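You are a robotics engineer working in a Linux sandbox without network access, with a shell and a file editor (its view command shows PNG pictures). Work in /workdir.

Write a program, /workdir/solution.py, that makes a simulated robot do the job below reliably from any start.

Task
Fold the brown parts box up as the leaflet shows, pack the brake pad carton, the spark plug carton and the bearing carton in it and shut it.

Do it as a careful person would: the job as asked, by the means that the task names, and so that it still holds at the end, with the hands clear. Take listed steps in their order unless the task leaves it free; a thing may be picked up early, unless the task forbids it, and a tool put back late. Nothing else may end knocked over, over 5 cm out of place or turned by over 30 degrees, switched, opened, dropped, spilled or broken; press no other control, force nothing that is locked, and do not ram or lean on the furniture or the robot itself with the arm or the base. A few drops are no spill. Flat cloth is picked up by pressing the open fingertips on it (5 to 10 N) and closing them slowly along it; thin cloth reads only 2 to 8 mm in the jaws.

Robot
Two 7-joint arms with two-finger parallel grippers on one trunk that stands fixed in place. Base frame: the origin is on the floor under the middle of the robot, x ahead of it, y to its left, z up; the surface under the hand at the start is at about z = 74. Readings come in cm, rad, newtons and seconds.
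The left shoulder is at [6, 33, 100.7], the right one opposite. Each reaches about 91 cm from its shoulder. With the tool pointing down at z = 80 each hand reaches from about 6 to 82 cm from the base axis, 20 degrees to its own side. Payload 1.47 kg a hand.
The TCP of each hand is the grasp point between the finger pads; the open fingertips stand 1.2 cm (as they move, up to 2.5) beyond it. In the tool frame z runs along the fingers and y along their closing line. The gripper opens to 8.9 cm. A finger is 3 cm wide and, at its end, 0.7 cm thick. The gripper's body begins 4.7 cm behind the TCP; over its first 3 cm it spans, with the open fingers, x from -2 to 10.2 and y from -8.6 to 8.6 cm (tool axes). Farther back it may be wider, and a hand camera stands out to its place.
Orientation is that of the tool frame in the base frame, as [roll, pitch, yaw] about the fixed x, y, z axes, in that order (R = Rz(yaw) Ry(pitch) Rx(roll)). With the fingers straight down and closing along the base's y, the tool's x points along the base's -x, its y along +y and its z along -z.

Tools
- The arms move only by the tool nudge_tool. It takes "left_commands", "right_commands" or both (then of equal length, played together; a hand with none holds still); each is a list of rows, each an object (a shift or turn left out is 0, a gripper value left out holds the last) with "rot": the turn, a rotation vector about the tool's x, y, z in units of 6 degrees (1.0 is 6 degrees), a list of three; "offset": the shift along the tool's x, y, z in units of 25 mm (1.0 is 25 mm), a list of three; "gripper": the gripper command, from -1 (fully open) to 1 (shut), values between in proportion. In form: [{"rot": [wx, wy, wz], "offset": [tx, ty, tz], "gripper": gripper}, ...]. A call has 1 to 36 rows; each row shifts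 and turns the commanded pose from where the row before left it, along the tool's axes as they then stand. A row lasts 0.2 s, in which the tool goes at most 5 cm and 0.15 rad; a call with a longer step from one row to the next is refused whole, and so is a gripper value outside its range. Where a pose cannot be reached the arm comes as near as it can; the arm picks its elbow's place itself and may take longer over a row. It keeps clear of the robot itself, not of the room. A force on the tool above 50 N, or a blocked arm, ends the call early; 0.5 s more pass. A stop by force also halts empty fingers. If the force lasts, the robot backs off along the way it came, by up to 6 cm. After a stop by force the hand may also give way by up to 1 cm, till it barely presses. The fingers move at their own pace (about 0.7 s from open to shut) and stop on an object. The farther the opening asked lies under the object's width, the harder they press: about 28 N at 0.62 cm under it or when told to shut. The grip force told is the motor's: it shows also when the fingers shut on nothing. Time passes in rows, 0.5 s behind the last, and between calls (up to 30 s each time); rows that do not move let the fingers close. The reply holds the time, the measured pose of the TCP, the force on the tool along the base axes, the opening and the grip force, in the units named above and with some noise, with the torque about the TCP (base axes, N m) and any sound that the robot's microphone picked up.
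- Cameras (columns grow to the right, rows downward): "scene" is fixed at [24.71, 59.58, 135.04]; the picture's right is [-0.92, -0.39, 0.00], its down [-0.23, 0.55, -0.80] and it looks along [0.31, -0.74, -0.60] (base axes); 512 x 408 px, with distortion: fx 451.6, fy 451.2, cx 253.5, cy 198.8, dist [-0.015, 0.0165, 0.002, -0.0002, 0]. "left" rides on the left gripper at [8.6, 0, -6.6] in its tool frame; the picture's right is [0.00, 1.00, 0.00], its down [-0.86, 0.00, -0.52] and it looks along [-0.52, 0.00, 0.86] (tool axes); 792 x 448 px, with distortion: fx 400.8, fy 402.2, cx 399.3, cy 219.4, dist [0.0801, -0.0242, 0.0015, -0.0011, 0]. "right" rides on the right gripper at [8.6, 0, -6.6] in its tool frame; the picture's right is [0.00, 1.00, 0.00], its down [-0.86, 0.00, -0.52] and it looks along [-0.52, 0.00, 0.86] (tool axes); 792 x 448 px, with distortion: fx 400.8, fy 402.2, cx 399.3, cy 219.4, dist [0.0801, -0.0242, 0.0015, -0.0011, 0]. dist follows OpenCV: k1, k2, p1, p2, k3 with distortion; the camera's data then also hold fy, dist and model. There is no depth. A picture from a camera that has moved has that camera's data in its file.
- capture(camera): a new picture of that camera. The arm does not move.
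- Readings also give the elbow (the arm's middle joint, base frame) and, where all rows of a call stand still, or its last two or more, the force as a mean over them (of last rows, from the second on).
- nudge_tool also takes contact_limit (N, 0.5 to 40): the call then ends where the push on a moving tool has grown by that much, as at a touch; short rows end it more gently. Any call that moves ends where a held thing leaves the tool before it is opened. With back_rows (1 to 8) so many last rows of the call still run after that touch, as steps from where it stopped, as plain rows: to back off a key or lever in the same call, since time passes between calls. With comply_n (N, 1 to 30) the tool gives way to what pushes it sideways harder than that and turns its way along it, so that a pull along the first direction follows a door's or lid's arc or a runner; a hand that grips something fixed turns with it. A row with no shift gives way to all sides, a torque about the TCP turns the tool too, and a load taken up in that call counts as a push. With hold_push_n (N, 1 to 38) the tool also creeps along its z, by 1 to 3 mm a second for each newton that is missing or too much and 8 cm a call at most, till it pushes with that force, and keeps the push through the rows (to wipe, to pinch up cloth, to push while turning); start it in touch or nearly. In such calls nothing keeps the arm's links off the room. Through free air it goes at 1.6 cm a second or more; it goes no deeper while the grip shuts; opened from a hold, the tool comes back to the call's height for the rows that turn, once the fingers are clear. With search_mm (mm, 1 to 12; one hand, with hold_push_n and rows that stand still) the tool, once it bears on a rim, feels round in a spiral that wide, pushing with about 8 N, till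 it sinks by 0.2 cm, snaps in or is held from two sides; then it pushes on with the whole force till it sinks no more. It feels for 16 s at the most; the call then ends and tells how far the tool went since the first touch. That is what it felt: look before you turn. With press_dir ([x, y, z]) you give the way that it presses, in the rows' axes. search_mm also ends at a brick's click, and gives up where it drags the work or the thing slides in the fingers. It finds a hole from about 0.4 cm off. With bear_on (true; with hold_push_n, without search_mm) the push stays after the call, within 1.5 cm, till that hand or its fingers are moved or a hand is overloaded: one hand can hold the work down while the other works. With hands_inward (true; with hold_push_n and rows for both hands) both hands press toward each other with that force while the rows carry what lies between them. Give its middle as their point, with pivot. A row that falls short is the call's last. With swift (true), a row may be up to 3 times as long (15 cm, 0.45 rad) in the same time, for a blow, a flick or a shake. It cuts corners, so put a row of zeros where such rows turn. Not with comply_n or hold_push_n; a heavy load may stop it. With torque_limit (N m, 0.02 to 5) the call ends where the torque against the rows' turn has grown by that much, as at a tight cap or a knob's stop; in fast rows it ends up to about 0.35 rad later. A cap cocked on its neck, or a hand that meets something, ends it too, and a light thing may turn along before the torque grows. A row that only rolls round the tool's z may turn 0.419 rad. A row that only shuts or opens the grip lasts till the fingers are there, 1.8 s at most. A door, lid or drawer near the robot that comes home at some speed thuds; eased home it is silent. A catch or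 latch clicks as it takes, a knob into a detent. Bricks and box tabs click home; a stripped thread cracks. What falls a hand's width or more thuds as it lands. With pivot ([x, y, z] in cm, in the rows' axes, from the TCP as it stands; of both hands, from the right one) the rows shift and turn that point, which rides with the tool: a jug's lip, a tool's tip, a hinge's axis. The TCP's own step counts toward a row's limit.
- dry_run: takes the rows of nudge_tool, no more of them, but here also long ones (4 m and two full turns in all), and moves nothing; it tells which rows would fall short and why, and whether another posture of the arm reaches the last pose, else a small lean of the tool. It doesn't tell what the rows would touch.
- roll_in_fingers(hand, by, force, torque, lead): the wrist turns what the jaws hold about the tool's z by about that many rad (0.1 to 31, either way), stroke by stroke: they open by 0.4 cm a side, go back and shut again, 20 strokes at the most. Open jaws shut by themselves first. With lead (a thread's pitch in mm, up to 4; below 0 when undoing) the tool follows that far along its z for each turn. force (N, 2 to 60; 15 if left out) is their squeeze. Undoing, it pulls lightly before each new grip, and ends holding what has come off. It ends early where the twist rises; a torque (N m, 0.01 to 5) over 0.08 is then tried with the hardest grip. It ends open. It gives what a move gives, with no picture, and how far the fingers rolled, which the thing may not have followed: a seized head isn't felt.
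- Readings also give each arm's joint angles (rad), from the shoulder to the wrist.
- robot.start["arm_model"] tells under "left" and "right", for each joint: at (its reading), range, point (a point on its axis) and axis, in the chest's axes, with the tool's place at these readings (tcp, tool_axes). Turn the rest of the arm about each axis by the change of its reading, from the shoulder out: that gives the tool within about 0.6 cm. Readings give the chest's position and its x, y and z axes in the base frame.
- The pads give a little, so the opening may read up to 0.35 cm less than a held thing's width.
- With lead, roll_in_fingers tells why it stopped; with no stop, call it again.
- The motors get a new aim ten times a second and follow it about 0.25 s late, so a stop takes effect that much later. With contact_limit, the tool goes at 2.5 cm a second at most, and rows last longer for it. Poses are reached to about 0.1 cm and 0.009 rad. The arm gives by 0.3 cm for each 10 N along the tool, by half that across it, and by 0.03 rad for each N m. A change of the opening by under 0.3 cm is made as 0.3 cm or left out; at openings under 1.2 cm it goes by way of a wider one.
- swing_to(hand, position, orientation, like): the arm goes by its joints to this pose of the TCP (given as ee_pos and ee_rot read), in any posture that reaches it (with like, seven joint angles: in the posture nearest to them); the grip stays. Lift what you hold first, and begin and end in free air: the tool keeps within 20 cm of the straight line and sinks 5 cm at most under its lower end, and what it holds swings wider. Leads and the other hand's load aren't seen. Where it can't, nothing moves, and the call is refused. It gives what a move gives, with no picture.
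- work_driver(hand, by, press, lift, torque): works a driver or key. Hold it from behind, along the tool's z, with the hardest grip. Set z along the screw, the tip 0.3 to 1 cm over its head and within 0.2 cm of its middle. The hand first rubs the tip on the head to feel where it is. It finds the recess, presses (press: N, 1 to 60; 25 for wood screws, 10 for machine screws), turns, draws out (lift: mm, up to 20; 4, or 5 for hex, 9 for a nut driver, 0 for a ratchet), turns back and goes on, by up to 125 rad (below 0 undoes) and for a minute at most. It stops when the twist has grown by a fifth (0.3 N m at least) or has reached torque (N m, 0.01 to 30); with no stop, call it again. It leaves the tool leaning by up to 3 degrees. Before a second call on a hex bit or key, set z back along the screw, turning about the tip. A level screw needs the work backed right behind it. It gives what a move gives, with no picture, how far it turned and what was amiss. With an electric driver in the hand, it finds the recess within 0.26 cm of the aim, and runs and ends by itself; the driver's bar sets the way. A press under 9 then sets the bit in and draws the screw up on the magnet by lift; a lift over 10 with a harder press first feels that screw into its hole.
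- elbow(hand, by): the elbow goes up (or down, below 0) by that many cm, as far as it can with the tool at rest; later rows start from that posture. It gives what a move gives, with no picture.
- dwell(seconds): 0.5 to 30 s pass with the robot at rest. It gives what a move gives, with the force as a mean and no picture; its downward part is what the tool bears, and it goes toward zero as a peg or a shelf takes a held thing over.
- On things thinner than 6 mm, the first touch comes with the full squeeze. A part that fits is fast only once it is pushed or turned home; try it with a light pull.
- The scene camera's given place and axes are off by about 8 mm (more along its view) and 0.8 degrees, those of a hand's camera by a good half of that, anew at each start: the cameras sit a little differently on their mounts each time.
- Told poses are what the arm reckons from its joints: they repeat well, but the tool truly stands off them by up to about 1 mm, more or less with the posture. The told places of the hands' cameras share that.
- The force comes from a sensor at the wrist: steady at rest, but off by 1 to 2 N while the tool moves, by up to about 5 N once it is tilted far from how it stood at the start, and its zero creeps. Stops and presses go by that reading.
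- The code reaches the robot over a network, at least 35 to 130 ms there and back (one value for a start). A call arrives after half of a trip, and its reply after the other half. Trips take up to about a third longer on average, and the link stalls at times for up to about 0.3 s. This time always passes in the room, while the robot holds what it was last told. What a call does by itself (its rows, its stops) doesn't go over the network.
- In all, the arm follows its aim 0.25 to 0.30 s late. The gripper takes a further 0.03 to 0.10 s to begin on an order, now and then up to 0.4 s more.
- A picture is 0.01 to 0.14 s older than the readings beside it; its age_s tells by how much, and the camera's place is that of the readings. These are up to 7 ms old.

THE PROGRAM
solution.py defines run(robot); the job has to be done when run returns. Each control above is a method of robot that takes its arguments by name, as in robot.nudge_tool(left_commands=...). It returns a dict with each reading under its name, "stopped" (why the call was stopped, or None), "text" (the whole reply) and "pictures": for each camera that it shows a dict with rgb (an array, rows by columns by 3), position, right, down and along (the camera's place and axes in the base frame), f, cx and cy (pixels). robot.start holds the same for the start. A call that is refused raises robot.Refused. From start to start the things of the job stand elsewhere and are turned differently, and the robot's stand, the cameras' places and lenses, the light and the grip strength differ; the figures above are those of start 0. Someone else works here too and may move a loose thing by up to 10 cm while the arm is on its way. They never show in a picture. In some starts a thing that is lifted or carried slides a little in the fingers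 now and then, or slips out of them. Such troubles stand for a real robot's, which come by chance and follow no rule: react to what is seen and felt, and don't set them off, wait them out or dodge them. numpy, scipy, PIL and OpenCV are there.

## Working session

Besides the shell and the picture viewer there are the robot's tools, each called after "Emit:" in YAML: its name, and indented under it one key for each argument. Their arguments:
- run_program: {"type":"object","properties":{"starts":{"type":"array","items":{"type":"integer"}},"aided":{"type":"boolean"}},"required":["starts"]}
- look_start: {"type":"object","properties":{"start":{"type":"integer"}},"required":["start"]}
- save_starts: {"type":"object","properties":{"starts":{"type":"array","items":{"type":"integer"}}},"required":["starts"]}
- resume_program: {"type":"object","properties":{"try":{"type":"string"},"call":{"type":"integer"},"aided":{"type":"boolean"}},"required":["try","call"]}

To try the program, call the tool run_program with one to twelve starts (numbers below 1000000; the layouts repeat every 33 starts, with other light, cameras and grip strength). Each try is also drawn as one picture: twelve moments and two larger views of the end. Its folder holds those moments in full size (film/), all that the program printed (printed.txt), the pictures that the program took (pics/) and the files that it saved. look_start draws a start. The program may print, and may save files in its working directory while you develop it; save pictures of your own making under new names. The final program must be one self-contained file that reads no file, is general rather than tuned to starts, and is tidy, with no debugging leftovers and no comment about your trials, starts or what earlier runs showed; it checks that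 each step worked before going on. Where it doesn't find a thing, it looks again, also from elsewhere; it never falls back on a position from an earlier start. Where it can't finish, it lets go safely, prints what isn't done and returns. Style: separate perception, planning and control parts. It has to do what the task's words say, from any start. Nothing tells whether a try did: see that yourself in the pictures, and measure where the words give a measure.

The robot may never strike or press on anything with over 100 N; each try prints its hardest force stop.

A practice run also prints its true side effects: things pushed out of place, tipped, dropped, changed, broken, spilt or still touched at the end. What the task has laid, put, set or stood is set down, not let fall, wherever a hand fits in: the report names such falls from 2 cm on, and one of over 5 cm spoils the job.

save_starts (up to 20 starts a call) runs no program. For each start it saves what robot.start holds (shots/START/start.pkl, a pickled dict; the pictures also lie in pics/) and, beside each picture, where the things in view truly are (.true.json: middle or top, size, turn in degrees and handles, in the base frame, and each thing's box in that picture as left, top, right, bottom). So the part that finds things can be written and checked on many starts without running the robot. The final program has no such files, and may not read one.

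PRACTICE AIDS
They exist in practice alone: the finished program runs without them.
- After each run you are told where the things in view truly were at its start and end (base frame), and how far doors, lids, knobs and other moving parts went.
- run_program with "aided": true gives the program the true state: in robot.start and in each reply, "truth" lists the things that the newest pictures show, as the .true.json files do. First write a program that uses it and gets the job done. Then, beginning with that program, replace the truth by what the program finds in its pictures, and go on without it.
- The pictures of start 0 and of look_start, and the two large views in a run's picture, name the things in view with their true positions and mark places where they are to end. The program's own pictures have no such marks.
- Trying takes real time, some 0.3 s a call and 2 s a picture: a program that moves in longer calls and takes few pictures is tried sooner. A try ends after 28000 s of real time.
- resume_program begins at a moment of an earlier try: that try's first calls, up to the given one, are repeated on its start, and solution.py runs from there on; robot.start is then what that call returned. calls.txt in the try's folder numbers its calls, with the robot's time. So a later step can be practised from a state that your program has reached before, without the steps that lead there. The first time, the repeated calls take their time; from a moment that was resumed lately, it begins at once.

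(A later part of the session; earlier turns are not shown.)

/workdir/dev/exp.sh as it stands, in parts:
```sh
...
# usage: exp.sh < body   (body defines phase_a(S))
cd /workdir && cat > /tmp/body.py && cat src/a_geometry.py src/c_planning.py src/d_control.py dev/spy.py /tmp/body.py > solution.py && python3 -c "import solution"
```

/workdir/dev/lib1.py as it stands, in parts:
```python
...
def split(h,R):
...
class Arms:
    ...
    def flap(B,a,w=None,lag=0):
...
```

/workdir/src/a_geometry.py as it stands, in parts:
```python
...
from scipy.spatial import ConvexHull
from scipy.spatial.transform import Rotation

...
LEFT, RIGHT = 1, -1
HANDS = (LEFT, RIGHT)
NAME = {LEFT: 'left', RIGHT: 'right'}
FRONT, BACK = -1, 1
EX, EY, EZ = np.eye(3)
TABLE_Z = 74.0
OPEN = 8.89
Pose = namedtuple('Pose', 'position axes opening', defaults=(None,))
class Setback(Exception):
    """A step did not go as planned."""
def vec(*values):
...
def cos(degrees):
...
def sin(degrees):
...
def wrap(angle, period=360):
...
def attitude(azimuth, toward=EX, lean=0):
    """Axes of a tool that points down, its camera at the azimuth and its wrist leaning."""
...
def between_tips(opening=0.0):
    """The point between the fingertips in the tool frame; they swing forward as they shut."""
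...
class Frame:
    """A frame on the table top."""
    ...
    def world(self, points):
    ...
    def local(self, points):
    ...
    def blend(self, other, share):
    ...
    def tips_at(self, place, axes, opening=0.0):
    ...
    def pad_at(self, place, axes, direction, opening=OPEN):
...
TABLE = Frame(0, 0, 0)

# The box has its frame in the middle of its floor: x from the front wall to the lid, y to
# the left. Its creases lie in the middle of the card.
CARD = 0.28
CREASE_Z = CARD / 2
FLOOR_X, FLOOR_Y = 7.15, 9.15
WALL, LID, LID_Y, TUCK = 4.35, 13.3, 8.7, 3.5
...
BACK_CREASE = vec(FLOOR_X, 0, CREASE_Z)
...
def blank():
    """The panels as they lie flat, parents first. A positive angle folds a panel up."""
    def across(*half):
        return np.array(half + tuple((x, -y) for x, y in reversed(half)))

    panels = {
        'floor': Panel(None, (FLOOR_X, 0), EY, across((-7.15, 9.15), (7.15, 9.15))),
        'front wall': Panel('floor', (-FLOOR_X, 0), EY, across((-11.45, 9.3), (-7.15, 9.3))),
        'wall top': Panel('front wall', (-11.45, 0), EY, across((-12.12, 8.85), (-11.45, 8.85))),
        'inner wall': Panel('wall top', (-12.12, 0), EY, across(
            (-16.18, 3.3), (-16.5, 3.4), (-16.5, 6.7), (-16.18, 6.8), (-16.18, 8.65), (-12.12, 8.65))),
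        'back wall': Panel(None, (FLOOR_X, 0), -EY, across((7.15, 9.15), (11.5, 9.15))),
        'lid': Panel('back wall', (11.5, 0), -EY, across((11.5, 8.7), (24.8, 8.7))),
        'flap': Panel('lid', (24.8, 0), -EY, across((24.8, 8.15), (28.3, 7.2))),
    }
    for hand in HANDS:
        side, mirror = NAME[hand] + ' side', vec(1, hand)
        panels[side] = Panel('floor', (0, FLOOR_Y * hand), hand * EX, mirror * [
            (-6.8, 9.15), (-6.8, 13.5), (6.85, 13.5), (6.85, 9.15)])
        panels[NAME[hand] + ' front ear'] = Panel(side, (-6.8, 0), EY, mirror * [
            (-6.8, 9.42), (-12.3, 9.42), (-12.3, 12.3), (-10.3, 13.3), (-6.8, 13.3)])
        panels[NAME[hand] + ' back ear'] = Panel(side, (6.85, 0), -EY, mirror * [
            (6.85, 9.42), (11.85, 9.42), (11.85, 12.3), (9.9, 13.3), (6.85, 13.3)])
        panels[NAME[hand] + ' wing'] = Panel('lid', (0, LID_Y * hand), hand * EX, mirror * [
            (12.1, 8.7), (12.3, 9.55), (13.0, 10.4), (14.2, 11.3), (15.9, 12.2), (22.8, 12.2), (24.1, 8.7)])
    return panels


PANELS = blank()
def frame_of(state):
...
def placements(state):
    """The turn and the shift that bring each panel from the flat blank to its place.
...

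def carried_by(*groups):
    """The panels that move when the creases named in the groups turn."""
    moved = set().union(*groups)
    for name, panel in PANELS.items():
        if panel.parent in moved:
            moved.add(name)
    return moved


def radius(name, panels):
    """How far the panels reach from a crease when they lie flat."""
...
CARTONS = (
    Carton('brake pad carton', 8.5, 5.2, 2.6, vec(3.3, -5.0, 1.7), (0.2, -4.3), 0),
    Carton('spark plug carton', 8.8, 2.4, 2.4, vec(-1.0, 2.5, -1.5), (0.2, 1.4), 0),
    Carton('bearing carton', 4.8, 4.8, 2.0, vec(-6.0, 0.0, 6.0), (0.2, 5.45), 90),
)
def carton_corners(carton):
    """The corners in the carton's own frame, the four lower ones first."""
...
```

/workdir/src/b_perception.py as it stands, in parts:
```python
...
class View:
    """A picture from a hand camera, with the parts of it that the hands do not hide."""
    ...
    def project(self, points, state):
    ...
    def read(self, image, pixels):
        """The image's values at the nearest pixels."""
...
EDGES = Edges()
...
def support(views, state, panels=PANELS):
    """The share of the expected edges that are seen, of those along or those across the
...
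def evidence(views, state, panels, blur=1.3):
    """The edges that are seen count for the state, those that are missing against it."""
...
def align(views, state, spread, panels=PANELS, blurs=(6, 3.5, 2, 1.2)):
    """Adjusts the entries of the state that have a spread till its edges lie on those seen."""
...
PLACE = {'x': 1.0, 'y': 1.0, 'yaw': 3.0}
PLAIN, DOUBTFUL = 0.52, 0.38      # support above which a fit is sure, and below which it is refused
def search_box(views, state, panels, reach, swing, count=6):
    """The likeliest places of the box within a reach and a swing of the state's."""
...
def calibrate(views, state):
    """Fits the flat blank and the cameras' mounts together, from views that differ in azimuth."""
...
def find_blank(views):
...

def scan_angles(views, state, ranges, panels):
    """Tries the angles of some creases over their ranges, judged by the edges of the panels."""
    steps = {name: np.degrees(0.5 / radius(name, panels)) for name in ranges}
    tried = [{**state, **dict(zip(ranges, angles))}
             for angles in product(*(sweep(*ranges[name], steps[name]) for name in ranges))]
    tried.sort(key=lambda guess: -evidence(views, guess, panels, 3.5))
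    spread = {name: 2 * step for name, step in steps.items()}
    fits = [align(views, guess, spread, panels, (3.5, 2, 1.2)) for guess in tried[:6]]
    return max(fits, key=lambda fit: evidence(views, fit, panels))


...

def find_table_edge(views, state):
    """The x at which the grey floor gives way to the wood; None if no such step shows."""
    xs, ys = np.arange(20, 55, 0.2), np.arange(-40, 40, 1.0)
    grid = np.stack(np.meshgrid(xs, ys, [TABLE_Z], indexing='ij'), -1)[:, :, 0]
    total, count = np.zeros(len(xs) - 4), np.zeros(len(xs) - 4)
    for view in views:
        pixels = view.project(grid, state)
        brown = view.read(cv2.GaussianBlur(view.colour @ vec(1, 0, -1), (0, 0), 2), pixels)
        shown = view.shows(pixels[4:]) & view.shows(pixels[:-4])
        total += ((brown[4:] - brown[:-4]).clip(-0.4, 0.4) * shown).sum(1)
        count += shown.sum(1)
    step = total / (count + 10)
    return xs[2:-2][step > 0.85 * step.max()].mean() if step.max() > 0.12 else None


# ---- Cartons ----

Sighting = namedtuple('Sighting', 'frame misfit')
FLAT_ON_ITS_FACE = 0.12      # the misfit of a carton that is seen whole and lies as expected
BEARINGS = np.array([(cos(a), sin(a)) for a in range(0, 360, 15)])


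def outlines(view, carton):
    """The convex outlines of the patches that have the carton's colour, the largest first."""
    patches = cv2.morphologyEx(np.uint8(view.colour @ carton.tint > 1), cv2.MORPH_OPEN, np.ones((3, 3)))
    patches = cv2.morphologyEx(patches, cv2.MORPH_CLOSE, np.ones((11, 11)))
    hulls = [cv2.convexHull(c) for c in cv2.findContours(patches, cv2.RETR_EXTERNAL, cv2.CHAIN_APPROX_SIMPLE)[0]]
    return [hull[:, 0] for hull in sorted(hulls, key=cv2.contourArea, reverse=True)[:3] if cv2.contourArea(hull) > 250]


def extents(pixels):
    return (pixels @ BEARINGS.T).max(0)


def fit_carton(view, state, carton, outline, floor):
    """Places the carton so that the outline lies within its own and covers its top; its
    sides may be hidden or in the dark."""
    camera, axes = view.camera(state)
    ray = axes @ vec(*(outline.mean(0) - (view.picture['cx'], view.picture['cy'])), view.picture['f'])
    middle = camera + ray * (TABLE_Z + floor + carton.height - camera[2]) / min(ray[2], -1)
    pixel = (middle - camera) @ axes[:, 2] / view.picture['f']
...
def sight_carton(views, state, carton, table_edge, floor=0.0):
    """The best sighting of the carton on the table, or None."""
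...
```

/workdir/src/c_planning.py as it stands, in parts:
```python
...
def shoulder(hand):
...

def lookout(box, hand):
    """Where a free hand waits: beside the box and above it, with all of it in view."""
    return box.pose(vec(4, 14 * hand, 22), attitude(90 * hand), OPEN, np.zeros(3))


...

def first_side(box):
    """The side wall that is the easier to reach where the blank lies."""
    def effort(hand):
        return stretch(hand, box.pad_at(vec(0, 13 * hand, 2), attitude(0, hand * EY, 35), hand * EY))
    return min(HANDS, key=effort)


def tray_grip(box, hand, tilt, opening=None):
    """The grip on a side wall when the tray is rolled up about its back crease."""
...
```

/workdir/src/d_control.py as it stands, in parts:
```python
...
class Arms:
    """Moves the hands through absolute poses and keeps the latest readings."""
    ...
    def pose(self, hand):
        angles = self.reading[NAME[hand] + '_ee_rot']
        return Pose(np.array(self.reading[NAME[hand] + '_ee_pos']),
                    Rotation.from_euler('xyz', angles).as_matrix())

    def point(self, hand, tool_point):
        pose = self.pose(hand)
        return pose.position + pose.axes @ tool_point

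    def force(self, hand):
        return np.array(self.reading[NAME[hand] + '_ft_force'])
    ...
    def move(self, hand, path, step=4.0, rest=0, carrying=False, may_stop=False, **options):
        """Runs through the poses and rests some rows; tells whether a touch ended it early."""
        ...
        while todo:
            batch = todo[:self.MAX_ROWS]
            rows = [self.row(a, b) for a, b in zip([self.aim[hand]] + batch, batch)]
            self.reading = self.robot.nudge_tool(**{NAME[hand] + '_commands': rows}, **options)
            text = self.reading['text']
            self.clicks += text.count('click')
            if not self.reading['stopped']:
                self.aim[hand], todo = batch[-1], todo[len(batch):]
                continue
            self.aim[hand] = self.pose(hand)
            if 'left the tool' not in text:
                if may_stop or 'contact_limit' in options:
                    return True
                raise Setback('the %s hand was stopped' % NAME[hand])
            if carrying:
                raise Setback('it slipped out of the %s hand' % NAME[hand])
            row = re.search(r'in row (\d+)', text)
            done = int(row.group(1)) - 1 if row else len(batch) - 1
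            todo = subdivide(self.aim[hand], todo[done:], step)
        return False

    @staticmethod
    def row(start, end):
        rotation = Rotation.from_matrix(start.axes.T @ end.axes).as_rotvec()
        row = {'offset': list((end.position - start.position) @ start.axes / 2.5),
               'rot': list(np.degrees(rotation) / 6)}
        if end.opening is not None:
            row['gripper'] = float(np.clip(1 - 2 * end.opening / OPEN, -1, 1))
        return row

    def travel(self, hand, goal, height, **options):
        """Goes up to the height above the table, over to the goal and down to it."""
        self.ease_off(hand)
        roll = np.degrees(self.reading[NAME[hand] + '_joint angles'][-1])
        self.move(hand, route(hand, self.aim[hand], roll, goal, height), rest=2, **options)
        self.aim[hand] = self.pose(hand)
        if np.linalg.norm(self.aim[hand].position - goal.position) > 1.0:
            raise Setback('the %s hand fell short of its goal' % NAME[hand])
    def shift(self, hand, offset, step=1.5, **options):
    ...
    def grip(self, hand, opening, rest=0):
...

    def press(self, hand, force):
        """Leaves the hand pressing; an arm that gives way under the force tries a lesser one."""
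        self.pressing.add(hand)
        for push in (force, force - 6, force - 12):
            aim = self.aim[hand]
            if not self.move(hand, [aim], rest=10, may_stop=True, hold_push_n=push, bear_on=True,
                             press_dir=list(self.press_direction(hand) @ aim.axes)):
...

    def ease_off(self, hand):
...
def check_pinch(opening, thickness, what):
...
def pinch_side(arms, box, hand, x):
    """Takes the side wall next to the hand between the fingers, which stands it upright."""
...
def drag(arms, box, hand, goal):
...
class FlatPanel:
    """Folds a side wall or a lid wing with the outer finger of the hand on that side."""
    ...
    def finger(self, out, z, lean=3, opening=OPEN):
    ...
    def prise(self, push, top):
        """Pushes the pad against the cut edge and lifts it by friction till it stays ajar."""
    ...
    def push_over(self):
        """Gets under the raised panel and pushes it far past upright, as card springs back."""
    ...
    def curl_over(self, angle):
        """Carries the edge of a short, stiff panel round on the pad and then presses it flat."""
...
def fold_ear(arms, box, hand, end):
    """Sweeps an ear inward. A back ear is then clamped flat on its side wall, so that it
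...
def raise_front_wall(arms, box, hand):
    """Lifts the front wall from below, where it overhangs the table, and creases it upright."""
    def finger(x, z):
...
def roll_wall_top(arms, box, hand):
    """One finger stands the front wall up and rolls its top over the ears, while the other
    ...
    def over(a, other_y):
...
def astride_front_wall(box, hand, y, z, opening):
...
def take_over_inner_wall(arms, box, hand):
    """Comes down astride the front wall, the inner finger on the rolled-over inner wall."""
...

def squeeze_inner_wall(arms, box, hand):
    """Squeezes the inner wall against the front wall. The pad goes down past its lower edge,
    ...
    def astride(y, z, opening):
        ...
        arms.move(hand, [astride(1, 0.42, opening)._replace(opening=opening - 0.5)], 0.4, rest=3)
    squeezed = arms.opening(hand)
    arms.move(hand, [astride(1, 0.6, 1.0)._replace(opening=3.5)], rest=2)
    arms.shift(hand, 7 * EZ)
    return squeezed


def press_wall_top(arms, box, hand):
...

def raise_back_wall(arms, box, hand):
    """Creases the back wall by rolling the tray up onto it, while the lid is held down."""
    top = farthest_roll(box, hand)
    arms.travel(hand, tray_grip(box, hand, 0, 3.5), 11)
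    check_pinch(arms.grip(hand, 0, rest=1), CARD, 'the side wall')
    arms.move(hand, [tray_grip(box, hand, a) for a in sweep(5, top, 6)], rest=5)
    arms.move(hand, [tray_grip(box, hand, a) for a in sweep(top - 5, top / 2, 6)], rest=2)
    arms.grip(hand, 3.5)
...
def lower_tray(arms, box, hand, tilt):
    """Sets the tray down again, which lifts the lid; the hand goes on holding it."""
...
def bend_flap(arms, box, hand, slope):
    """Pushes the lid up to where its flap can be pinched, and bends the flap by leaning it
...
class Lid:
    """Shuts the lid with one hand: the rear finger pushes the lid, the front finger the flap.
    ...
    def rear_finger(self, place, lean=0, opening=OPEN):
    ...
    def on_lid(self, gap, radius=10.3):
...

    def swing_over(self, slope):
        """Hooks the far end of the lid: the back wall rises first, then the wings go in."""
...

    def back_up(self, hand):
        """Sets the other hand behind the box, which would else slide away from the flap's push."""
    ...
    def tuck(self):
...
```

```bash
cd /workdir && python3 - <<'E'
s=open('src/b_perception.py').read()
a=s.index("def scan_angles"); b=s.index("def find_table_edge")
s=s[:a]+'''def angles_between(ranges):
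    """Guesses that cover the ranges of some creases, the panels' far ends a little apart."""
    panels = carried_by(ranges)
    sweeps = (sweep(low, high, np.degrees(0.55 / radius(name, panels))) for name, (low, high) in ranges.items())
    return [dict(zip(ranges, angles)) for angles in product(*sweeps)]


def best_guess(views, state, guesses, panels, spread):
    """Refines the guesses that the edges of the panels speak most for, and takes the best."""
    tried = sorted(({**state, **guess} for guess in guesses), key=lambda guess: -evidence(views, guess, panels, 3.5))
    fits = [align(views, guess, spread, panels, (3.5, 2, 1.2)) for guess in tried[:5]]
    return max(fits, key=lambda fit: evidence(views, fit, panels))


def track_box(views, state, loose=()):
    """Follows the box from its last state; None if the views do not bear the result out.

    Each entry of loose lists guesses for creases that may have moved together."""
    groups = [set().union(*guesses) for guesses in loose]
    firm = set(PANELS) - carried_by(*groups)
    fit = align(views, state, PLACE, firm)
    if firm and support(views, fit, firm) < PLAIN:
        others = [align(views, guess, PLACE, firm) for guess in search_box(views, state, firm, 12, 20)]
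        fit = max([fit] + others, key=lambda other: support(views, other, firm))
    for k, (group, guesses) in enumerate(zip(groups, loose)):
        panels = carried_by(group) - carried_by(*groups[k + 1:])
        fit = best_guess(views, fit, guesses, panels, {**dict.fromkeys(group, 4.0), **({} if firm else PLACE)})
    fit = align(views, fit, PLACE, blurs=(2, 1.2))
    return fit if support(views, fit) > DOUBTFUL else None


'''+s[b:]
s+='''

def near_end(outline):
    """How far an outline reaches up the picture, where a held carton's near end lies."""
    return extents(outline)[BEARINGS[:, 1] < -0.4]


def held_end(view, carton):
    found = outlines(view, carton)
    return near_end(found[0] if found else np.zeros((1, 2)))


def expected_end(view, state, carton, frame, floor):
    return near_end(view.project(frame.world(carton_corners(carton) + floor * EZ), state))
'''
s=s.replace("xs, ys = np.arange(20, 55, 0.2)","xs, ys = np.arange(18, 58, 0.2)")
open('src/b_perception.py','w').write(s)

g=open('src/a_geometry.py').read()
g=g.replace('''def carried_by(*groups):''','''def panel_points(state, name):
    """A panel's outline in the box's frame."""
    axes, origin = (part[list(PANELS).index(name)] for part in placements(state))
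    flat = np.array([(x, y, CREASE_Z) for x, y in PANELS[name].outline])
    return frame_of(state).local(origin + flat @ axes.T)


def carried_by(*groups):''')
g+='''

def carton_rim(carton, frame):
    """Points all round the carton's top."""
    top = carton_corners(carton)[4:]
    return frame.world(np.linspace(top, np.roll(top, 1, axis=0), 10, endpoint=False).reshape(-1, 3))
'''
open('src/a_geometry.py','w').write(g)

c=open('src/c_planning.py').read()
a=c.index("def lookout"); b=c.index("def first_side")
c=c[:a]+'''def survey_poses(hand):
    """Poses from which a hand's camera sees its half of the table and the table's edge."""
    return [TABLE.pose(vec(x, y * hand, z), attitude(azimuth * hand, -EX, lean), OPEN, np.zeros(3))
            for x, y, z, azimuth, lean in ((47, 20, 30, 0, 20), (52, 30, 32, 25, 15), (42, 22, 34, -25, 25))]


def lookouts(box, hand):
    """Where a free hand waits: beside the box and above it, with all of it in view."""
    return [box.pose(vec(x, y * hand, z), attitude(90 * hand), OPEN, np.zeros(3))
            for x, y, z in ((4, 14, 22), (-1, 17, 27), (8, 13, 28))]


def close_look(frame, azimuth):
    """The pose from which a carton is seen in the middle of the picture."""
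    return TABLE.pose(vec(frame.x, frame.y, 14), attitude(azimuth), OPEN, -EX)


def workplace(table_edge):
    """The box is folded square to the robot, its front wall hanging over the table's edge;
    the farther the table is, the more of it does."""
    return Frame(table_edge + np.interp(table_edge, (24.5, 30, 44.5, 50), (14.5, 10.5, 7.3, 4.5)), 0, 0)


'''+c[b:]
c+='''

def rise_of(point):
    """The angle and the distance at which a point of the box stands from the back crease."""
    x, _, z = point - BACK_CREASE
    return np.degrees(np.arctan2(z, x)), np.hypot(x, z)


def in_the_way(points, box, work, hand, margin=0.0):
    """Whether any point lies where a side is raised, the blank is dragged or the box is folded."""
    def within(frame, front, back, half_width, middle=0.0):
        x, y, _ = frame.local(points).T
        return ((x > front - margin) & (x < back + margin) & (abs(y - middle) < half_width + margin)).any()

    return (within(box, -13, 13, 5, 13.5 * hand) or within(work, -18, 30, 18.5)
            or any(within(box.blend(work, share), -17, 29, 14) for share in (0.25, 0.5, 0.75)))


def parking_place(carton, frame, others, table_edge, box, work, hand):
    """The nearest place that is out of the way and leaves room for fingers round the carton."""
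    def free(place):
        rim = carton_rim(carton, place)
        return not in_the_way(rim, box, work, hand, 1.5) and cdist(rim[:, :2], others[:, :2]).min() > 4

    places = [Frame(table_edge + x, y * np.sign(frame.y), frame.yaw) for x in range(8, 28) for y in range(20, 42)]
    places.sort(key=lambda place: np.linalg.norm(place.origin - frame.origin))
    return next(filter(free, places), None)


GRIP_DEPTH = 1.3


def carton_grip(frame, carton, lift, azimuth, opening=None):
    place = vec(0, 0, carton.height - GRIP_DEPTH + lift)
    return frame.pose(place, attitude(azimuth), opening, between_tips(carton.width))


def crowding(pose, obstacles):
    """How many of the points lie where the fingers or the gripper's body would be."""
    x, y, z = ((obstacles - pose.position) @ pose.axes).T
    rise, out = between_tips(pose.opening)[2] + 0.2 - z, abs(y) - pose.opening / 2
    fingers = (abs(x) < 1.7) & (rise > 0) & (out > -0.2) & (out < 0.9 + 0.3 * rise)
    body = (z < -4.5) & (x > -2.2) & (x < 10.4) & (abs(y) < 8.8)
    return (fingers | body).sum()


def choose_grip(hand, carton, frame, floor, obstacles):
    """The azimuth on the carton and the opening with which the hand comes down most freely."""
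    azimuths = [a for a in range(0, 360, 90 if carton.length == carton.width else 180)
                if abs(wrap((frame.yaw + a) * hand - 15)) <= 120]
    azimuths.sort(key=lambda a: abs(wrap((frame.yaw + a) * hand - carton.azimuth)))
    return min(((a, carton.width + room) for room in (2.4, 1.5, 0.8) for a in azimuths),
               key=lambda grip: crowding(carton_grip(frame, carton, floor, *grip), obstacles))


def place_in_tray(box, carton):
    return Frame(*box.world(vec(*carton.place, 0))[:2], box.yaw)


def lies_in_place(box, carton, frame):
    """Whether the carton leaves room for the others and for the lid's wings and flap."""
    corners = place_in_tray(box, carton).local(frame.world(carton_corners(carton)))
    return (abs(corners[:, :2]).max(0) < (5.3, carton.width / 2 + 0.6)).all()
'''
open('src/c_planning.py','w').write(c)
g=open('src/a_geometry.py').read()
g=g.replace("from scipy.spatial.transform","from scipy.spatial.distance import cdist\nfrom scipy.spatial.transform")
open('src/a_geometry.py','w').write(g)

d=open('src/d_control.py').read()
d=d.replace('''        return Pose(np.array(self.reading[NAME[hand] + '_ee_pos']),
                    Rotation.from_euler('xyz', angles).as_matrix())
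''','''        return Pose(np.array(self.reading[NAME[hand] + '_ee_pos']),
                    Rotation.from_euler('xyz', angles).as_matrix())

    def view(self, hand, reply=None):
        """A new picture from the hand's camera, or the one in an earlier reply."""
        picture = (reply or self.robot.capture(camera=NAME[hand]))['pictures'][NAME[hand]]
        return View(hand, picture, {each: self.pose(each)._replace(opening=self.opening(each)) for each in HANDS})
''')
d=d.replace('''            self.reading = self.robot.nudge_tool(**{NAME[hand] + '_commands': rows}, **options)
''','''            try:
                self.reading = self.robot.nudge_tool(**{NAME[hand] + '_commands': rows}, **options)
            except self.robot.Refused as refusal:
                raise Setback('a move of the %s hand was refused' % NAME[hand]) from refusal
''')
d=d.replace('''    def press(self, hand, force):
        """Leaves the hand pressing; an arm that gives way under the force tries a lesser one."""
        self.pressing.add(hand)
''','''    def press(self, hand):
        """Leaves the hand pressing, with less force where the arm is stretched or gives way."""
        force = np.interp(np.linalg.norm((self.aim[hand].position - shoulder(hand))[:2]), (60, 70), (36, 29))
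        self.pressing.add(hand)
''').replace("hold_push_n=push,","hold_push_n=float(push),")
d=d.replace('''            self.aim[hand] = self.pose(hand)


# ---- Holding the box ----

HOLD_FORCE = 36


def hold_down(arms, box, hand, x, height=10):
    """Presses the card on the table with the shut fingers, leaving room for the other hand."""
    arms.travel(hand, box.tips_at(vec(x, 3.3 * hand, 0.9), attitude(0, hand * EY, 20)), height)
    arms.press(hand, HOLD_FORCE)
''','''            self.aim[hand] = self.pose(hand)

    def let_go(self, hand):
        """Frees whatever the hand presses or pinches and draws it straight up."""
        self.ease_off(hand)
        self.aim[hand] = self.pose(hand)
        rise = TABLE_Z + 16 - self.aim[hand].position[2]
        if rise > 0:
            self.move(hand, [self.aim[hand]._replace(opening=self.opening(hand) + 1.5)], rest=2, may_stop=True)
            self.shift(hand, rise * EZ, 0.8, may_stop=True)


# ---- Holding the box ----

def hold_spot(hand, x):
    """Where a hand holds the card down: on its own side, to leave room for the other hand."""
    return vec(x, 3.3 * hand, CARD)


def hold_down(arms, box, hand, x, height):
    arms.travel(hand, box.tips_at(hold_spot(hand, x) + 0.62 * EZ, attitude(0, hand * EY, 20)), height)
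    arms.press(hand)


def holds(arms, box, hand, x):
    miss = box.local(arms.point(hand, between_tips())) - hold_spot(hand, x)
    return hand in arms.pressing and np.linalg.norm(miss) < 2.0
''')
d=d.replace('''def squeeze_inner_wall(''','''def catch_inner_wall(arms, box, hand):
    """Gets astride a front wall that has sprung back with its top already rolled over."""
    def fingers(x, z, lean, opening):
        return box.pad_at(vec(x, 3 * hand, z), attitude(90 * hand, -EX, lean), -EX, opening)

    arms.travel(hand, fingers(-12.5, 2.2, 18, OPEN), 11)
    arms.move(hand, [fingers(-9.5, 2.4, 18, OPEN), fingers(-7.4, 3.7, 20, OPEN)], 0.6, rest=2)
    arms.move(hand, [fingers(-7.4, 3.7, 20, opening) for opening in (7.5, 6, 4.8, 3.8)], 0.4, rest=2)
    arms.move(hand, [astride_front_wall(box, hand, 3, 3, 3.6)], 0.2, rest=2)


def squeeze_inner_wall(''')
d=d.replace('''    squeezed = arms.opening(hand)
    arms.move(hand, [astride(1, 0.6, 1.0)._replace(opening=3.5)], rest=2)
    arms.shift(hand, 7 * EZ)
    return squeezed
''','''    squeezed = arms.opening(hand)
    arms.move(hand, [astride(1, 0.6, 1.0)._replace(opening=3.5)], rest=2)
    arms.shift(hand, 7 * EZ)
    if squeezed > 1.5:
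        raise Setback('the inner wall jammed')
''')
d=d.replace('''    arms.travel(hand, tray_grip(box, hand, 0, 3.5), 11)
    check_pinch(arms.grip(hand, 0, rest=1), CARD, 'the side wall')
    arms.move(hand, [tray_grip(box, hand, a) for a in sweep(5, top, 6)], rest=5)
''','''    grip_tray(arms, box, hand, tilt)
    arms.move(hand, [tray_grip(box, hand, a) for a in sweep(tilt + 5, top, 6)], rest=5)
''').replace('''def raise_back_wall(arms, box, hand):''','''def grip_tray(arms, box, hand, tilt):
    arms.travel(hand, tray_grip(box, hand, tilt, 3.5), 11 if tilt < 5 else 16)
    check_pinch(arms.grip(hand, 0, rest=1), CARD, 'the side wall')


def raise_back_wall(arms, box, hand, tilt):''')
a=d.index("    def swing_over(self, slope):"); b=d.index("    def back_up")
d=d[:a]+'''    def swing_over(self, far_end):
        """Hooks the far end of the lid: the back wall rises first, then the wings go in."""
        slope, distance = rise_of(far_end)
        x, _, z = far_end - self.CREASE
        open_by = np.degrees(np.arctan2(z, -x))

        def behind(a, gap=0.0):
            corner = BACK_CREASE + distance * vec(cos(a), 0, sin(a))
            return self.rear_finger(corner + vec(gap + 0.1, 0, -1.7), np.interp(a, (40, 70), (10, 0)))

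        rise = [behind(slope, 1.8)] + [behind(a) for a in sweep(slope, 90, 4)] if slope < 100 else []
        fall = [self.rear_finger(self.on_lid(gap, np.interp(gap, (25, 80), (10.3, 11.6))))
                for gap in sweep(min(85, open_by + 12), 22, 4)]
        first, *way = rise + fall
        self.arms.travel(self.hand, first, max(19, far_end[2] + 6.5))
        self.arms.move(self.hand, way, 1.0, rest=2)

'''+d[b:]
d=d[:d.index("# ---- Cartons ----")]+'''# ---- Cartons ----

def pick_up(arms, hand, carton, frame, floor, azimuth, opening):
    arms.travel(hand, carton_grip(frame, carton, floor + 2.2, azimuth, opening), 11)
    if arms.move(hand, [carton_grip(frame, carton, floor, azimuth)], 0.5, rest=2, contact_limit=6):
        raise Setback('the fingers met something above the ' + carton.name)
    check_pinch(arms.grip(hand, carton.width - 0.8, rest=2), carton.width, 'the ' + carton.name)


def carry(arms, hand, carton, frame, azimuth, lift):
    goal = carton_grip(frame, carton, lift, azimuth)
    arms.travel(hand, goal, goal.position[2] - TABLE_Z, carrying=True)


def set_down(arms, hand, carton, frame, azimuth, floor):
    """Lowers the carton till it bears and lets it go; keeps it if it bears on something higher."""
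    goal = carton_grip(frame, carton, floor - 0.15, azimuth)
    arms.move(hand, [carton_grip(frame, carton, floor + 0.8, azimuth)], 0.5, carrying=True, contact_limit=4)
    if arms.pose(hand).position[2] > goal.position[2] + 1.7:
        return False
    arms.move(hand, [goal], 0.25, rest=2, contact_limit=4)
    arms.grip(hand, carton.width + 0.7, rest=2)
    arms.shift(hand, 6 * EZ)
    return True
'''
open('src/d_control.py','w').write(d)
E
cat > src/e_job.py <<'E'


# ======================================================================================
# The job
# ======================================================================================

LOCKED = {'front wall': 89.5, 'wall top': 81.0, 'inner wall': 98.0}
SQUARE = {NAME[hand] + part: 89.5 for hand in HANDS for part in (' side', ' front ear')}
SHUT = {'back wall': 87.5, 'lid': 93.0, 'flap': 87.0}
AJAR = {'back wall': 90.0, 'lid': 68.0}
HOLD_FLOOR, HOLD_LID = 1.5, 17.8
OVER_CARTONS, OVER_WALL = 3.2, 4.95     # heights at which a carton is carried


class Job:
    """Takes the leaflet's steps in order; each is repeated till the cameras show it done."""

    def __init__(self, robot):
        self.arms = Arms(robot)
        self.start_views = [self.arms.view(hand, robot.start) for hand in HANDS]
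        self.state = self.table_edge = self.work = self.first = None
        self.cartons = {}

    @property
    def box(self):
        return frame_of(self.state)

    def steps(self):
        return [('find the blank and the cartons', self.survey),
                ('make room round the blank', self.make_room),
                ('fold up the sides', self.fold_sides),
                ('fold in the ears', self.fold_ears),
                ('raise the front wall', self.raise_front),
                ('roll the front wall over and lock it', self.lock_front),
                ('raise the back wall', self.raise_back),
                ("fold the lid's wings", self.fold_wings),
                ("fold the lid's flap", self.fold_flap),
                ('pack the cartons', self.pack),
                ('shut the lid', self.shut)]

    def insist(self, done, act, check, tries=4):
        """Acts and checks till it is done. After a setback both hands let go first."""
        for attempt in range(tries):
            if done():
                return
            try:
                act(attempt)
            except Setback as setback:
                print('Setback: %s.' % setback)
                self.let_go()
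            check()
        if not done():
            raise Setback('it did not work in %d attempts' % tries)

    def let_go(self):
        for hand in sorted(HANDS, key=lambda hand: hand in self.arms.pressing):
            self.arms.let_go(hand)

    # ---- Looking ----

    def go(self, hand, pose):
        now = self.arms.pose(hand)
        if np.linalg.norm(now.position - pose.position) > 1.5 or not np.allclose(now.axes, pose.axes, atol=0.06):
            self.arms.travel(hand, pose, 19)

    def stand_by(self, hand):
        self.go(hand, lookouts(self.box, hand)[0])

    def look(self, hand, *loose):
        """Brings the state up to date from the hand's lookout, or else from other places."""
        views = []
        for pose in lookouts(self.box, hand):
            self.go(hand, pose)
            views.append(self.arms.view(hand))
            state = track_box(views[-1:], self.state, loose) or track_box(views, self.state, loose)
            if state:
                self.state = state
                return
        raise Setback('the box does not look as expected')

    def survey(self):
        """Finds the blank, the table's edge and the cartons, and calibrates the cameras."""
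        views = self.start_views
        inner_first = sorted(HANDS, key=lambda hand: hand * self.arms.pose(hand).position[1])
        for poses in zip(*map(survey_poses, inner_first)):
            for hand, pose in zip(inner_first, poses):
                self.arms.travel(hand, pose, 24)
            views = views + [self.arms.view(hand) for hand in HANDS]
            self.state = find_blank(views)
            self.table_edge = find_table_edge(views[-2:], self.state)
            if self.table_edge and support(views[-2:], self.state) > DOUBTFUL:
                for hand in sorted(HANDS, key=lambda hand: -hand * self.box.y):
                    self.stand_by(hand)
                views += [self.arms.view(hand) for hand in HANDS]
                self.state = calibrate(views, self.state)
                if all(support([view], self.state) > DOUBTFUL for view in views[-2:]):
                    break
            views = []
        else:
            raise Setback('the blank is not in sight')
        self.work, self.first = workplace(self.table_edge), first_side(self.box)
        for carton in CARTONS:
            sighting = self.sight(views, carton)
            if not sighting or sighting.misfit > 3 * FLAT_ON_ITS_FACE:
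                self.find(carton)

    def floor_at(self, frame):
        x, y, _ = self.box.local(frame.origin)
        return CARD if abs(x) < FLOOR_X and abs(y) < FLOOR_Y else 0.0

    def hand_for(self, carton):
        return LEFT if self.cartons[carton.name].y > self.box.y else RIGHT

    def sight(self, views, carton):
        sighting = sight_carton(views, self.state, carton, self.table_edge)
        if sighting and self.floor_at(sighting.frame):
            sighting = sight_carton(views, self.state, carton, self.table_edge, CARD)
        if sighting:
            self.cartons[carton.name] = sighting.frame
        return sighting

    def search(self, carton):
        """Looks all over the table for a carton that is not where it was."""
        for poses in zip(*map(survey_poses, HANDS)):
            for hand, pose in zip(HANDS, poses):
                self.arms.travel(hand, pose, 24)
            if self.sight([self.arms.view(hand) for hand in HANDS], carton):
                return
        raise Setback('the %s is not in sight' % carton.name)

    def find(self, carton):
        """Measures a carton from close by, from several sides if it glares or is partly hidden."""
        if carton.name not in self.cartons:
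            self.search(carton)
        sightings = []
        for azimuth in (0, 50, 100, -35):
            hand = self.hand_for(carton)
            self.stand_by(-hand)
            self.arms.travel(hand, close_look(self.cartons[carton.name], azimuth * hand), 19)
            sighting = self.sight([self.arms.view(hand)], carton)
            if not sighting:
                self.search(carton)
            elif sighting.misfit < FLAT_ON_ITS_FACE:
                return
            else:
                sightings.append(sighting)
        if sightings:
            self.cartons[carton.name] = min(sightings, key=lambda sighting: sighting.misfit).frame

    # ---- Moving cartons ----

    def other_cartons(self, carton):
        return np.vstack([carton_rim(other, self.cartons[other.name]) for other in CARTONS if other is not carton])

    def take(self, carton):
        """Grips a carton where it was just found; tells the hand, its azimuth on the carton
        and where the carton's near end lies in that hand's picture."""
        hand, frame = self.hand_for(carton), self.cartons[carton.name]
        floor = self.floor_at(frame)
        obstacles = np.vstack([self.other_cartons(carton), *EDGES.place(self.state, slice(None))])
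        azimuth, opening = choose_grip(hand, carton, frame, floor, obstacles)
        pick_up(self.arms, hand, carton, frame, floor, azimuth, opening)
        view = self.arms.view(hand)
        end = held_end(view, carton)
        if np.median(abs(end - expected_end(view, self.state, carton, frame, floor))) > 30:
            raise Setback('the %s is gripped off its middle' % carton.name)
        return hand, azimuth, end

    def make_room(self):
        for carton in sorted(CARTONS, key=lambda carton: -abs(self.cartons[carton.name].y)):
            self.park(carton)

    def park(self, carton):
        def clear():
            return not in_the_way(carton_rim(carton, self.cartons[carton.name]), self.box, self.work, self.first)

        def move_aside(_):
            place = parking_place(carton, self.cartons[carton.name], self.other_cartons(carton),
                                  self.table_edge, self.box, self.work, self.first)
            if not place:
                raise Setback('there is no free place for the ' + carton.name)
            hand, azimuth, _ = self.take(carton)
            carry(self.arms, hand, carton, place, azimuth, OVER_CARTONS)
            self.put_down(hand, carton, place, azimuth)

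        if not clear():
            self.find(carton)
            self.insist(clear, move_aside, lambda: self.find(carton))

    def put_down(self, hand, carton, place, azimuth):
        self.cartons[carton.name] = place
        if not set_down(self.arms, hand, carton, place, azimuth, self.floor_at(place)):
            raise Setback('the %s bears on something' % carton.name)

    def pack(self):
        """Setting a carton down can push another, so a second round checks them all."""
        for carton in CARTONS * 2:
            self.pack_one(carton)

    def pack_one(self, carton):
        def packed():
            return lies_in_place(self.box, carton, self.cartons[carton.name])

        def bring(attempt):
            source = self.cartons[carton.name]
            hand, azimuth, end = self.take(carton)
            final = carton.azimuth * hand
            if not self.floor_at(source):
                beside = Frame(*self.box.world(vec(carton.place[0], 17 * hand, 0))[:2], self.box.yaw)
                carry(self.arms, hand, carton, beside, final, OVER_WALL)
                self.cartons[carton.name] = beside
                if attempt < 2 and abs(held_end(self.arms.view(hand), carton) - end).max() > 10:
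                    print('The %s has slid in the fingers.' % carton.name)
                    return self.put_back(hand, carton, source, azimuth)
            self.look(-hand)
            place = place_in_tray(self.box, carton)
            carry(self.arms, hand, carton, place, final, OVER_WALL)
            self.cartons[carton.name] = place
            if not set_down(self.arms, hand, carton, place, final, CARD):
                self.put_back(hand, carton, source, azimuth)

        def check():
            self.find(carton)
            self.look(-self.hand_for(carton))

        self.find(carton)
        self.insist(packed, bring, check, tries=6)

    def put_back(self, hand, carton, source, azimuth):
        carry(self.arms, hand, carton, source, azimuth, OVER_WALL)
        self.put_down(hand, carton, source, azimuth)

    # ---- Folding ----

    def hold(self, hand, x):
        """Has the hand hold the box down, and the other hand see where the box then lies."""
        for _ in range(3):
            if holds(self.arms, self.box, hand, x):
                return
            self.stand_by(-hand)
            hold_down(self.arms, self.box, hand, x, 16 if self.state['floor'] > 5 else 10)
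            self.look(-hand)
        if not holds(self.arms, self.box, hand, x):
            raise Setback('the box cannot be held down')

    def fold_sides(self):
        self.fold_side(self.first)
        self.bring_to_workplace(self.first)
        self.fold_side(-self.first)

    def fold_side(self, hand):
        side, front, back = (NAME[hand] + part for part in (' side', ' front ear', ' back ear'))

        def fold(attempt):
            self.hold(-hand, 0)
            panel = FlatPanel(self.arms, self.box, hand, 0, FLOOR_Y, WALL)
            if self.state[side] > 14 or panel.prise(15 + 1.5 * attempt, 48):
                panel.push_over()

        self.insist(lambda: self.state[side] > 68, fold, lambda: self.look(
            hand, *map(angles_between, ({side: (0, 100)}, {front: (-50, 20)}, {back: (-50, 20)}))))

    def bring_to_workplace(self, hand):
        def there():
            return np.linalg.norm(self.box.origin - self.work.origin) < 0.8 and abs(self.box.yaw) < 2.5

        def bring(_):
            self.look(-hand)
            self.go(-hand, min((lookouts(frame, -hand)[0] for frame in (self.box, self.work)),
                               key=lambda pose: hand * pose.position[1]))
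            drag(self.arms, self.box, hand, self.work)
            self.state.update(x=self.work.x, y=self.work.y, yaw=self.work.yaw)

        self.insist(there, bring, lambda: self.look(-hand))

    def fold_ears(self):
        self.fold_ears_of(-self.first, 0)
        self.fold_ears_of(self.first, HOLD_FLOOR)

    def fold_ears_of(self, hand, hold_at):
        ears = {BACK: (NAME[hand] + ' back ear', 80), FRONT: (NAME[hand] + ' front ear', 62)}

        def unfolded():
            return [end for end, (name, least) in ears.items() if self.state[name] < least]

        def fold(_):
            self.hold(-hand, hold_at)
            for end in unfolded():
                fold_ear(self.arms, self.box, hand, end)

        self.insist(lambda: not unfolded(), fold,
                    lambda: self.look(hand, *(angles_between({name: (-50, 130)}) for name, _ in ears.values())))

    def raise_front(self):
        hand = self.first

        def lift(_):
            self.hold(-hand, HOLD_FLOOR)
            raise_front_wall(self.arms, self.box, hand)

        self.insist(lambda: self.state['front wall'] > 28, lift,
                    lambda: self.look(hand, angles_between({'front wall': (0, 70)})))

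    def lock_front(self):
        arms, roller, squeezer = self.arms, self.first, -self.first
        sprung = [{'front wall': wall, 'wall top': 65 * curl, 'inner wall': 50 * curl}
                  for wall in sweep(25, 65, 3) for curl in sweep(0, 1.2, 0.1)]

        def lock(_):
            arms.clicks = 0
            self.look(squeezer)
            if self.state['wall top'] < 35:
                pinch_side(arms, self.box, squeezer, 1.5)
                self.look(roller)
                roll_wall_top(arms, self.box, roller)
                arms.grip(squeezer, 4)
                take_over_inner_wall(arms, self.box, squeezer)
                arms.shift(roller, self.box.axes @ vec(0, 1.5 * roller, 5), 1.0)
                pinch_side(arms, self.box, roller, 1.5)
            else:
                pinch_side(arms, self.box, roller, 1.5)
                self.look(squeezer)
                catch_inner_wall(arms, self.box, squeezer)
            squeeze_inner_wall(arms, self.box, squeezer)
            if arms.clicks < 2:
                press_wall_top(arms, self.box, squeezer)
            arms.grip(roller, 4)

        def check():
            self.stand_by(squeezer)
            self.look(roller, [LOCKED] + sprung)

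        self.insist(lambda: self.state['front wall'] > 80 and self.state['inner wall'] > 85, lock, check)
        self.state.update(LOCKED, **SQUARE)

    def raise_back(self):
        hand = -self.first

        def rear(_):
            self.hold(-hand, HOLD_LID)
            raise_back_wall(self.arms, self.box, hand, self.state['floor'])

        self.insist(lambda: self.state['floor'] > 20, rear, lambda: self.look(hand, angles_between({'floor': (0, 60)})))

    def fold_wings(self):
        self.fold_wing(-self.first)
        self.fold_wing(self.first)

    def fold_wing(self, hand):
        wing = NAME[hand] + ' wing'

        def fold(attempt):
            self.hold(-hand, HOLD_LID)
            panel = FlatPanel(self.arms, self.box, hand, HOLD_LID, LID_Y, TUCK)
            self.arms.travel(hand, panel.finger(TUCK + 0.7, 10), 16)
            if self.state[wing] > 14:
                panel.curl_over(self.state[wing] + 3)
            elif panel.prise(17 + 1.5 * attempt, 55):
                panel.curl_over(25)

        self.insist(lambda: self.state[wing] > 80, fold, lambda: self.look(hand, angles_between({wing: (0, 110)})))

    def fold_flap(self):
        arms, holder, hand = self.arms, self.first, -self.first

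        def fold(_):
            tilt = self.state['floor']
            grip_tray(arms, self.box, holder, tilt)
            self.stand_by(hand)
            if tilt:
                lower_tray(arms, self.box, holder, tilt)
                self.state.update({'floor': 0.0, 'back wall': tilt})
            self.look(hand, angles_between({'back wall': (5, 60)}))
            bend_flap(arms, self.box, hand, rise_of(panel_points(self.state, 'flap')[1])[0])
            self.stand_by(hand)
            arms.grip(holder, 3.5)

        def check():
            lid = {'floor': (5, 60)} if self.state['floor'] else {'back wall': (5, 50), 'lid': (0, 36)}
            self.look(hand, angles_between(lid), angles_between({'flap': (0, 110)}))

        self.insist(lambda: self.state['flap'] > 45, fold, check)
        self.stand_by(holder)

    def shut(self):
        sprung = angles_between({'back wall': (20, 90)})
        sprung = [{**guess, 'lid': lid, 'flap': self.state['flap']} for guess in sprung[::2] for lid in sweep(0, 75, 4)]

        def close(_):
            self.stand_by(LEFT)
            self.look(RIGHT)
            lid = Lid(self.arms, self.box, RIGHT)
            lid.swing_over(panel_points(self.state, 'flap')[0])
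            self.state.update(AJAR)
            self.look(LEFT, angles_between({'lid': (55, 80)}))
            lid.box = self.box
            lid.back_up(LEFT)
            lid.tuck()
            self.stand_by(RIGHT)
            self.arms.shift(LEFT, 1.5 * self.box.axes[:, 0])

        def check():
            self.stand_by(RIGHT)
            self.look(LEFT, [SHUT] + sprung)

        self.insist(lambda: self.state['back wall'] + self.state['lid'] > 174, close, check)


def run(robot):
    job = Job(robot)
    steps = job.steps()
    try:
        while steps:
            steps[0][1]()
            steps.pop(0)
    except Setback as setback:
        print('Stopped: %s.' % setback)
        print('Not done: %s.' % '; '.join(name for name, _ in steps))
        job.let_go()
    else:
        print('The box is folded, packed and shut.')
E
cat > dev/spy2.py <<'E'


import json, sys, time, pickle, traceback
LOG=open('log.txt','w'); TRUTH=[]
np.set_printoptions(precision=2,suppress=True,linewidth=200)
def log(*a): print(*a,file=LOG,flush=True)
def short(n): return n.replace('right ','R').replace('left ','L')
def true_state(truth,prev):
    T={t['name'].replace('brown parts box','').strip().replace('lid wing','wing').replace('lid flap','flap'):t for t in truth}
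    s=dict(prev)
    for n in PANELS:
        if n in T: s[n]=T[n]['now']
    if 'left side' in T or 'right side' in T or 'front wall' in T:
        z=[T[n]['pivot'][2] for n in('left side','right side','front wall') if n in T][0]
        if z>74.8: s['floor']=T['back wall']['now'] if 'back wall' in T else prev['floor']; s['back wall']=0.0
        else: s['floor']=0.0
    obs=[(n,np.array(T[n]['pivot'])) for n in PANELS if n in T and 'ear' not in n and 'wing' not in n]
    def f(v):
        A,O=placements({**s,'x':v[0],'y':v[1],'yaw':v[2]}); r=[]
        for n,p in obs:
            k=list(PANELS).index(n); r+=list((A[k]@vec(*PANELS[n].hinge,CREASE_Z)+O[k]-p)[:2])
        return np.r_[r,1e-3*(v-v0)]
    b=T.get('',None); v0=vec(b['centre'][0],b['centre'][1],wrap(b['yaw']+90)) if b and b['tilt']<5 else vec(prev['x'],prev['y'],prev['yaw'])
    s['x'],s['y'],s['yaw']=least_squares(f,v0).x
    return s,T
class Spy:
    def __init__(s,robot): s.r=robot; s.start=robot.start; s.Refused=robot.Refused; s.n=0; s.job=None; s.last=robot.start; s.true={'x':50,'y':0,'yaw':0,**dict.fromkeys(PANELS,0.)}; s.T={}; s.things={}
    def stack(s):
        f=sys._getframe(2); names=[]
        while f:
            n=f.f_code.co_name
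            if n not in('run','move','insist','go','view','dev','wrapped') and not n.startswith(('<','_')) and f.f_globals is globals(): names.append(n)
            f=f.f_back
        return names
    def nudge_tool(s,**kw):
        r=s.r.nudge_tool(**kw); s.n+=1; s.last=r
        h='left' if 'left_commands' in kw else 'right'
        extra=[l[:90] for l in r['text'].split('\n') if not l.startswith(('t:','left_','right_','chest','left joints','right joints','stops so far'))]
        p=np.array(r[h+'_ee_pos']); b=s.job.box if s.job and s.job.state else TABLE
        log(' ',s.n,r['t'],h[0],'<'.join(s.stack()[:3]),b.local(p),'F',np.round(np.array(r[h+'_ft_force'])@b.axes,1),'op',r[h+'_opening'],r[h+'_grasp_force'],'q',np.degrees(r[h+'_joint angles']).round().astype(int),extra or '')
        return r
    def capture(s,camera):
        r=s.r.capture(camera=camera); s.n+=1
        if r.get('truth'): s.true,s.T=true_state(r['truth'],s.true); s.things.update(s.T)
        TRUTH.append(dict(n=s.n,camera=camera,truth=r.get('truth'),tag='<'.join(s.stack()),state=s.job and s.job.state and {k:float(v) for k,v in s.job.state.items()},pose={h:[s.last[h+'_ee_pos'],s.last[h+'_ee_rot'],s.last[h+'_opening']] for h in ('left','right')})); json.dump(TRUTH,open('truth.json','w'))
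        return r
    def report(s,what,st,views,names=()):
        if st is None: return log('LOOK',s.n,what,'LOST',str({short(k):round(v) for k,v in s.true.items() if abs(v)>.6}).replace("'",''))
        ang={short(k):(round(st[k]),round(s.true[k])) for k in PANELS if (k in s.T or k=='floor') and (k in names or abs(st[k]-s.true[k])>12) or k in names}
        log('LOOK',s.n,'#%d'%(len(TRUTH)-1),what,vec(st['x'],st['y'],st['yaw']),'err',vec(*[st[k]-s.true[k] for k in PLACE]) if s.T else '','sup %.2f'%support(views,st),str(ang).replace("'",''))
def instrument(S):
    G=globals(); tb,sc,cb,he,pr=track_box,sight_carton,calibrate,held_end,print
    def wrapped(views,state,loose=()):
        st=tb(views,state,loose); S.report(NAME[views[0].hand]+' '+S.stack()[-1],st,views,set().union(*[g[0] for g in loose])); return st
    G['track_box']=wrapped
    def wrapped(views,state,carton,edge,floor=0.):
        g=sc(views,state,carton,edge,floor); t=S.things.get(carton.name)
        log('SEE',S.n,'#%d'%(len(TRUTH)-1),carton.name,g and (vec(g.frame.x,g.frame.y,g.frame.yaw),'m%.2f'%g.misfit,t and vec(g.frame.x-t['centre'][0],g.frame.y-t['centre'][1],wrap(g.frame.yaw-t['yaw'],90))),t and t['tilt'] or ''); return g
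    G['sight_carton']=wrapped
    def wrapped(views,state):
        st=cb(views,state); S.report('calibrate',st,views[-2:]); return st
    G['calibrate']=wrapped
    def wrapped(view,carton):
        e=he(view,carton); log('END',S.n,'#%d'%(len(TRUTH)-1),carton.name,e.round()); return e
    G['held_end']=wrapped
    def wrapped(*a):
        log('PRINT',*a); pr(*a)
    G['print']=wrapped
def run(robot):
    S=Spy(robot); instrument(S); S.job=job=Job(S); t0=time.time()
    try:
        for name,step in dev(job,S): log('==',name,'%.0f'%(time.time()-t0)); step()
    except Setback as e:
        print('SETBACK',name,e); S.capture('left'); S.capture('right'); job.let_go()
    except Exception: print(traceback.format_exc())
    log('FINAL',job.table_edge,str({short(k):round(v,1) for k,v in S.true.items()}).replace("'",''))
def dev(job,S): return job.steps()
E
cat > dev/build.sh <<'E'
#!/bin/sh
# build.sh [final|spy|<file with dev()>]
cd /workdir && cat src/a_geometry.py src/b_perception.py src/c_planning.py src/d_control.py src/e_job.py > solution.py
case "$1" in final) ;; spy|"") cat dev/spy2.py >> solution.py;; *) cat dev/spy2.py "$1" >> solution.py;; esac
python3 -c "import solution" && rm -f log.txt
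E
chmod +x dev/build.sh; dev/build.sh spy; python3 -m pyflakes solution.py 2>&1 | head
```

```text
python3.13: No module named pyflakes
```

```bash
cd /workdir && python3 - <<'E'
def sub(f,*pairs):
    s=open(f).read()
    for a,b in pairs:
        assert s.count(a)==1,(f,a,s.count(a)); s=s.replace(a,b)
    open(f,'w').write(s)
sub('src/b_perception.py',("search_box(views, state, firm, 12, 20)","search_box(views, state, firm, 16, 40)"))
sub('src/d_control.py',('''        """Frees whatever the hand presses or pinches and draws it straight up."""
        self.ease_off(hand)
        self.aim[hand] = self.pose(hand)
''','''        """Sets down what the hand carries, frees what it presses or pinches and draws it up."""
        self.ease_off(hand)
        self.aim[hand] = self.pose(hand)
        if self.opening(hand) > 2.1 and self.reading[NAME[hand] + '_grasp_force'] > 10:
            self.shift(hand, -6 * EZ, 0.5, contact_limit=4)
'''))
sub('src/e_job.py',("""                arms.shift(roller, self.box.axes @ vec(0, 1.5 * roller, 5), 1.0)
""","""                arms.shift(roller, self.box.axes @ vec(0, 1.5 * roller, 5), 1.0)
                self.look(roller, [ROLLED])
"""),("LOCKED = {","ROLLED = {'front wall': 89.0, 'wall top': 98.0, 'inner wall': 14.0}\nLOCKED = {"),
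("""        sprung = angles_between({'back wall': (20, 90)})
        sprung = [{**guess, 'lid': lid, 'flap': self.state['flap']} for guess in sprung[::2] for lid in sweep(0, 75, 4)]
""","""        sprung = [{**guess, 'flap': self.state['flap']}
                  for guess in angles_between({'back wall': (25, 90), 'lid': (5, 80)})]
"""))
E
cat > dev/sub.py <<'E'
def sub(f,*pairs):
    f='/workdir/'+f; s=open(f).read()
    for a,b in pairs:
        assert s.count(a)==1,(f,a,s.count(a)); s=s.replace(a,b)
    open(f,'w').write(s)
E
dev/build.sh spy
```

```text
(no output)
```

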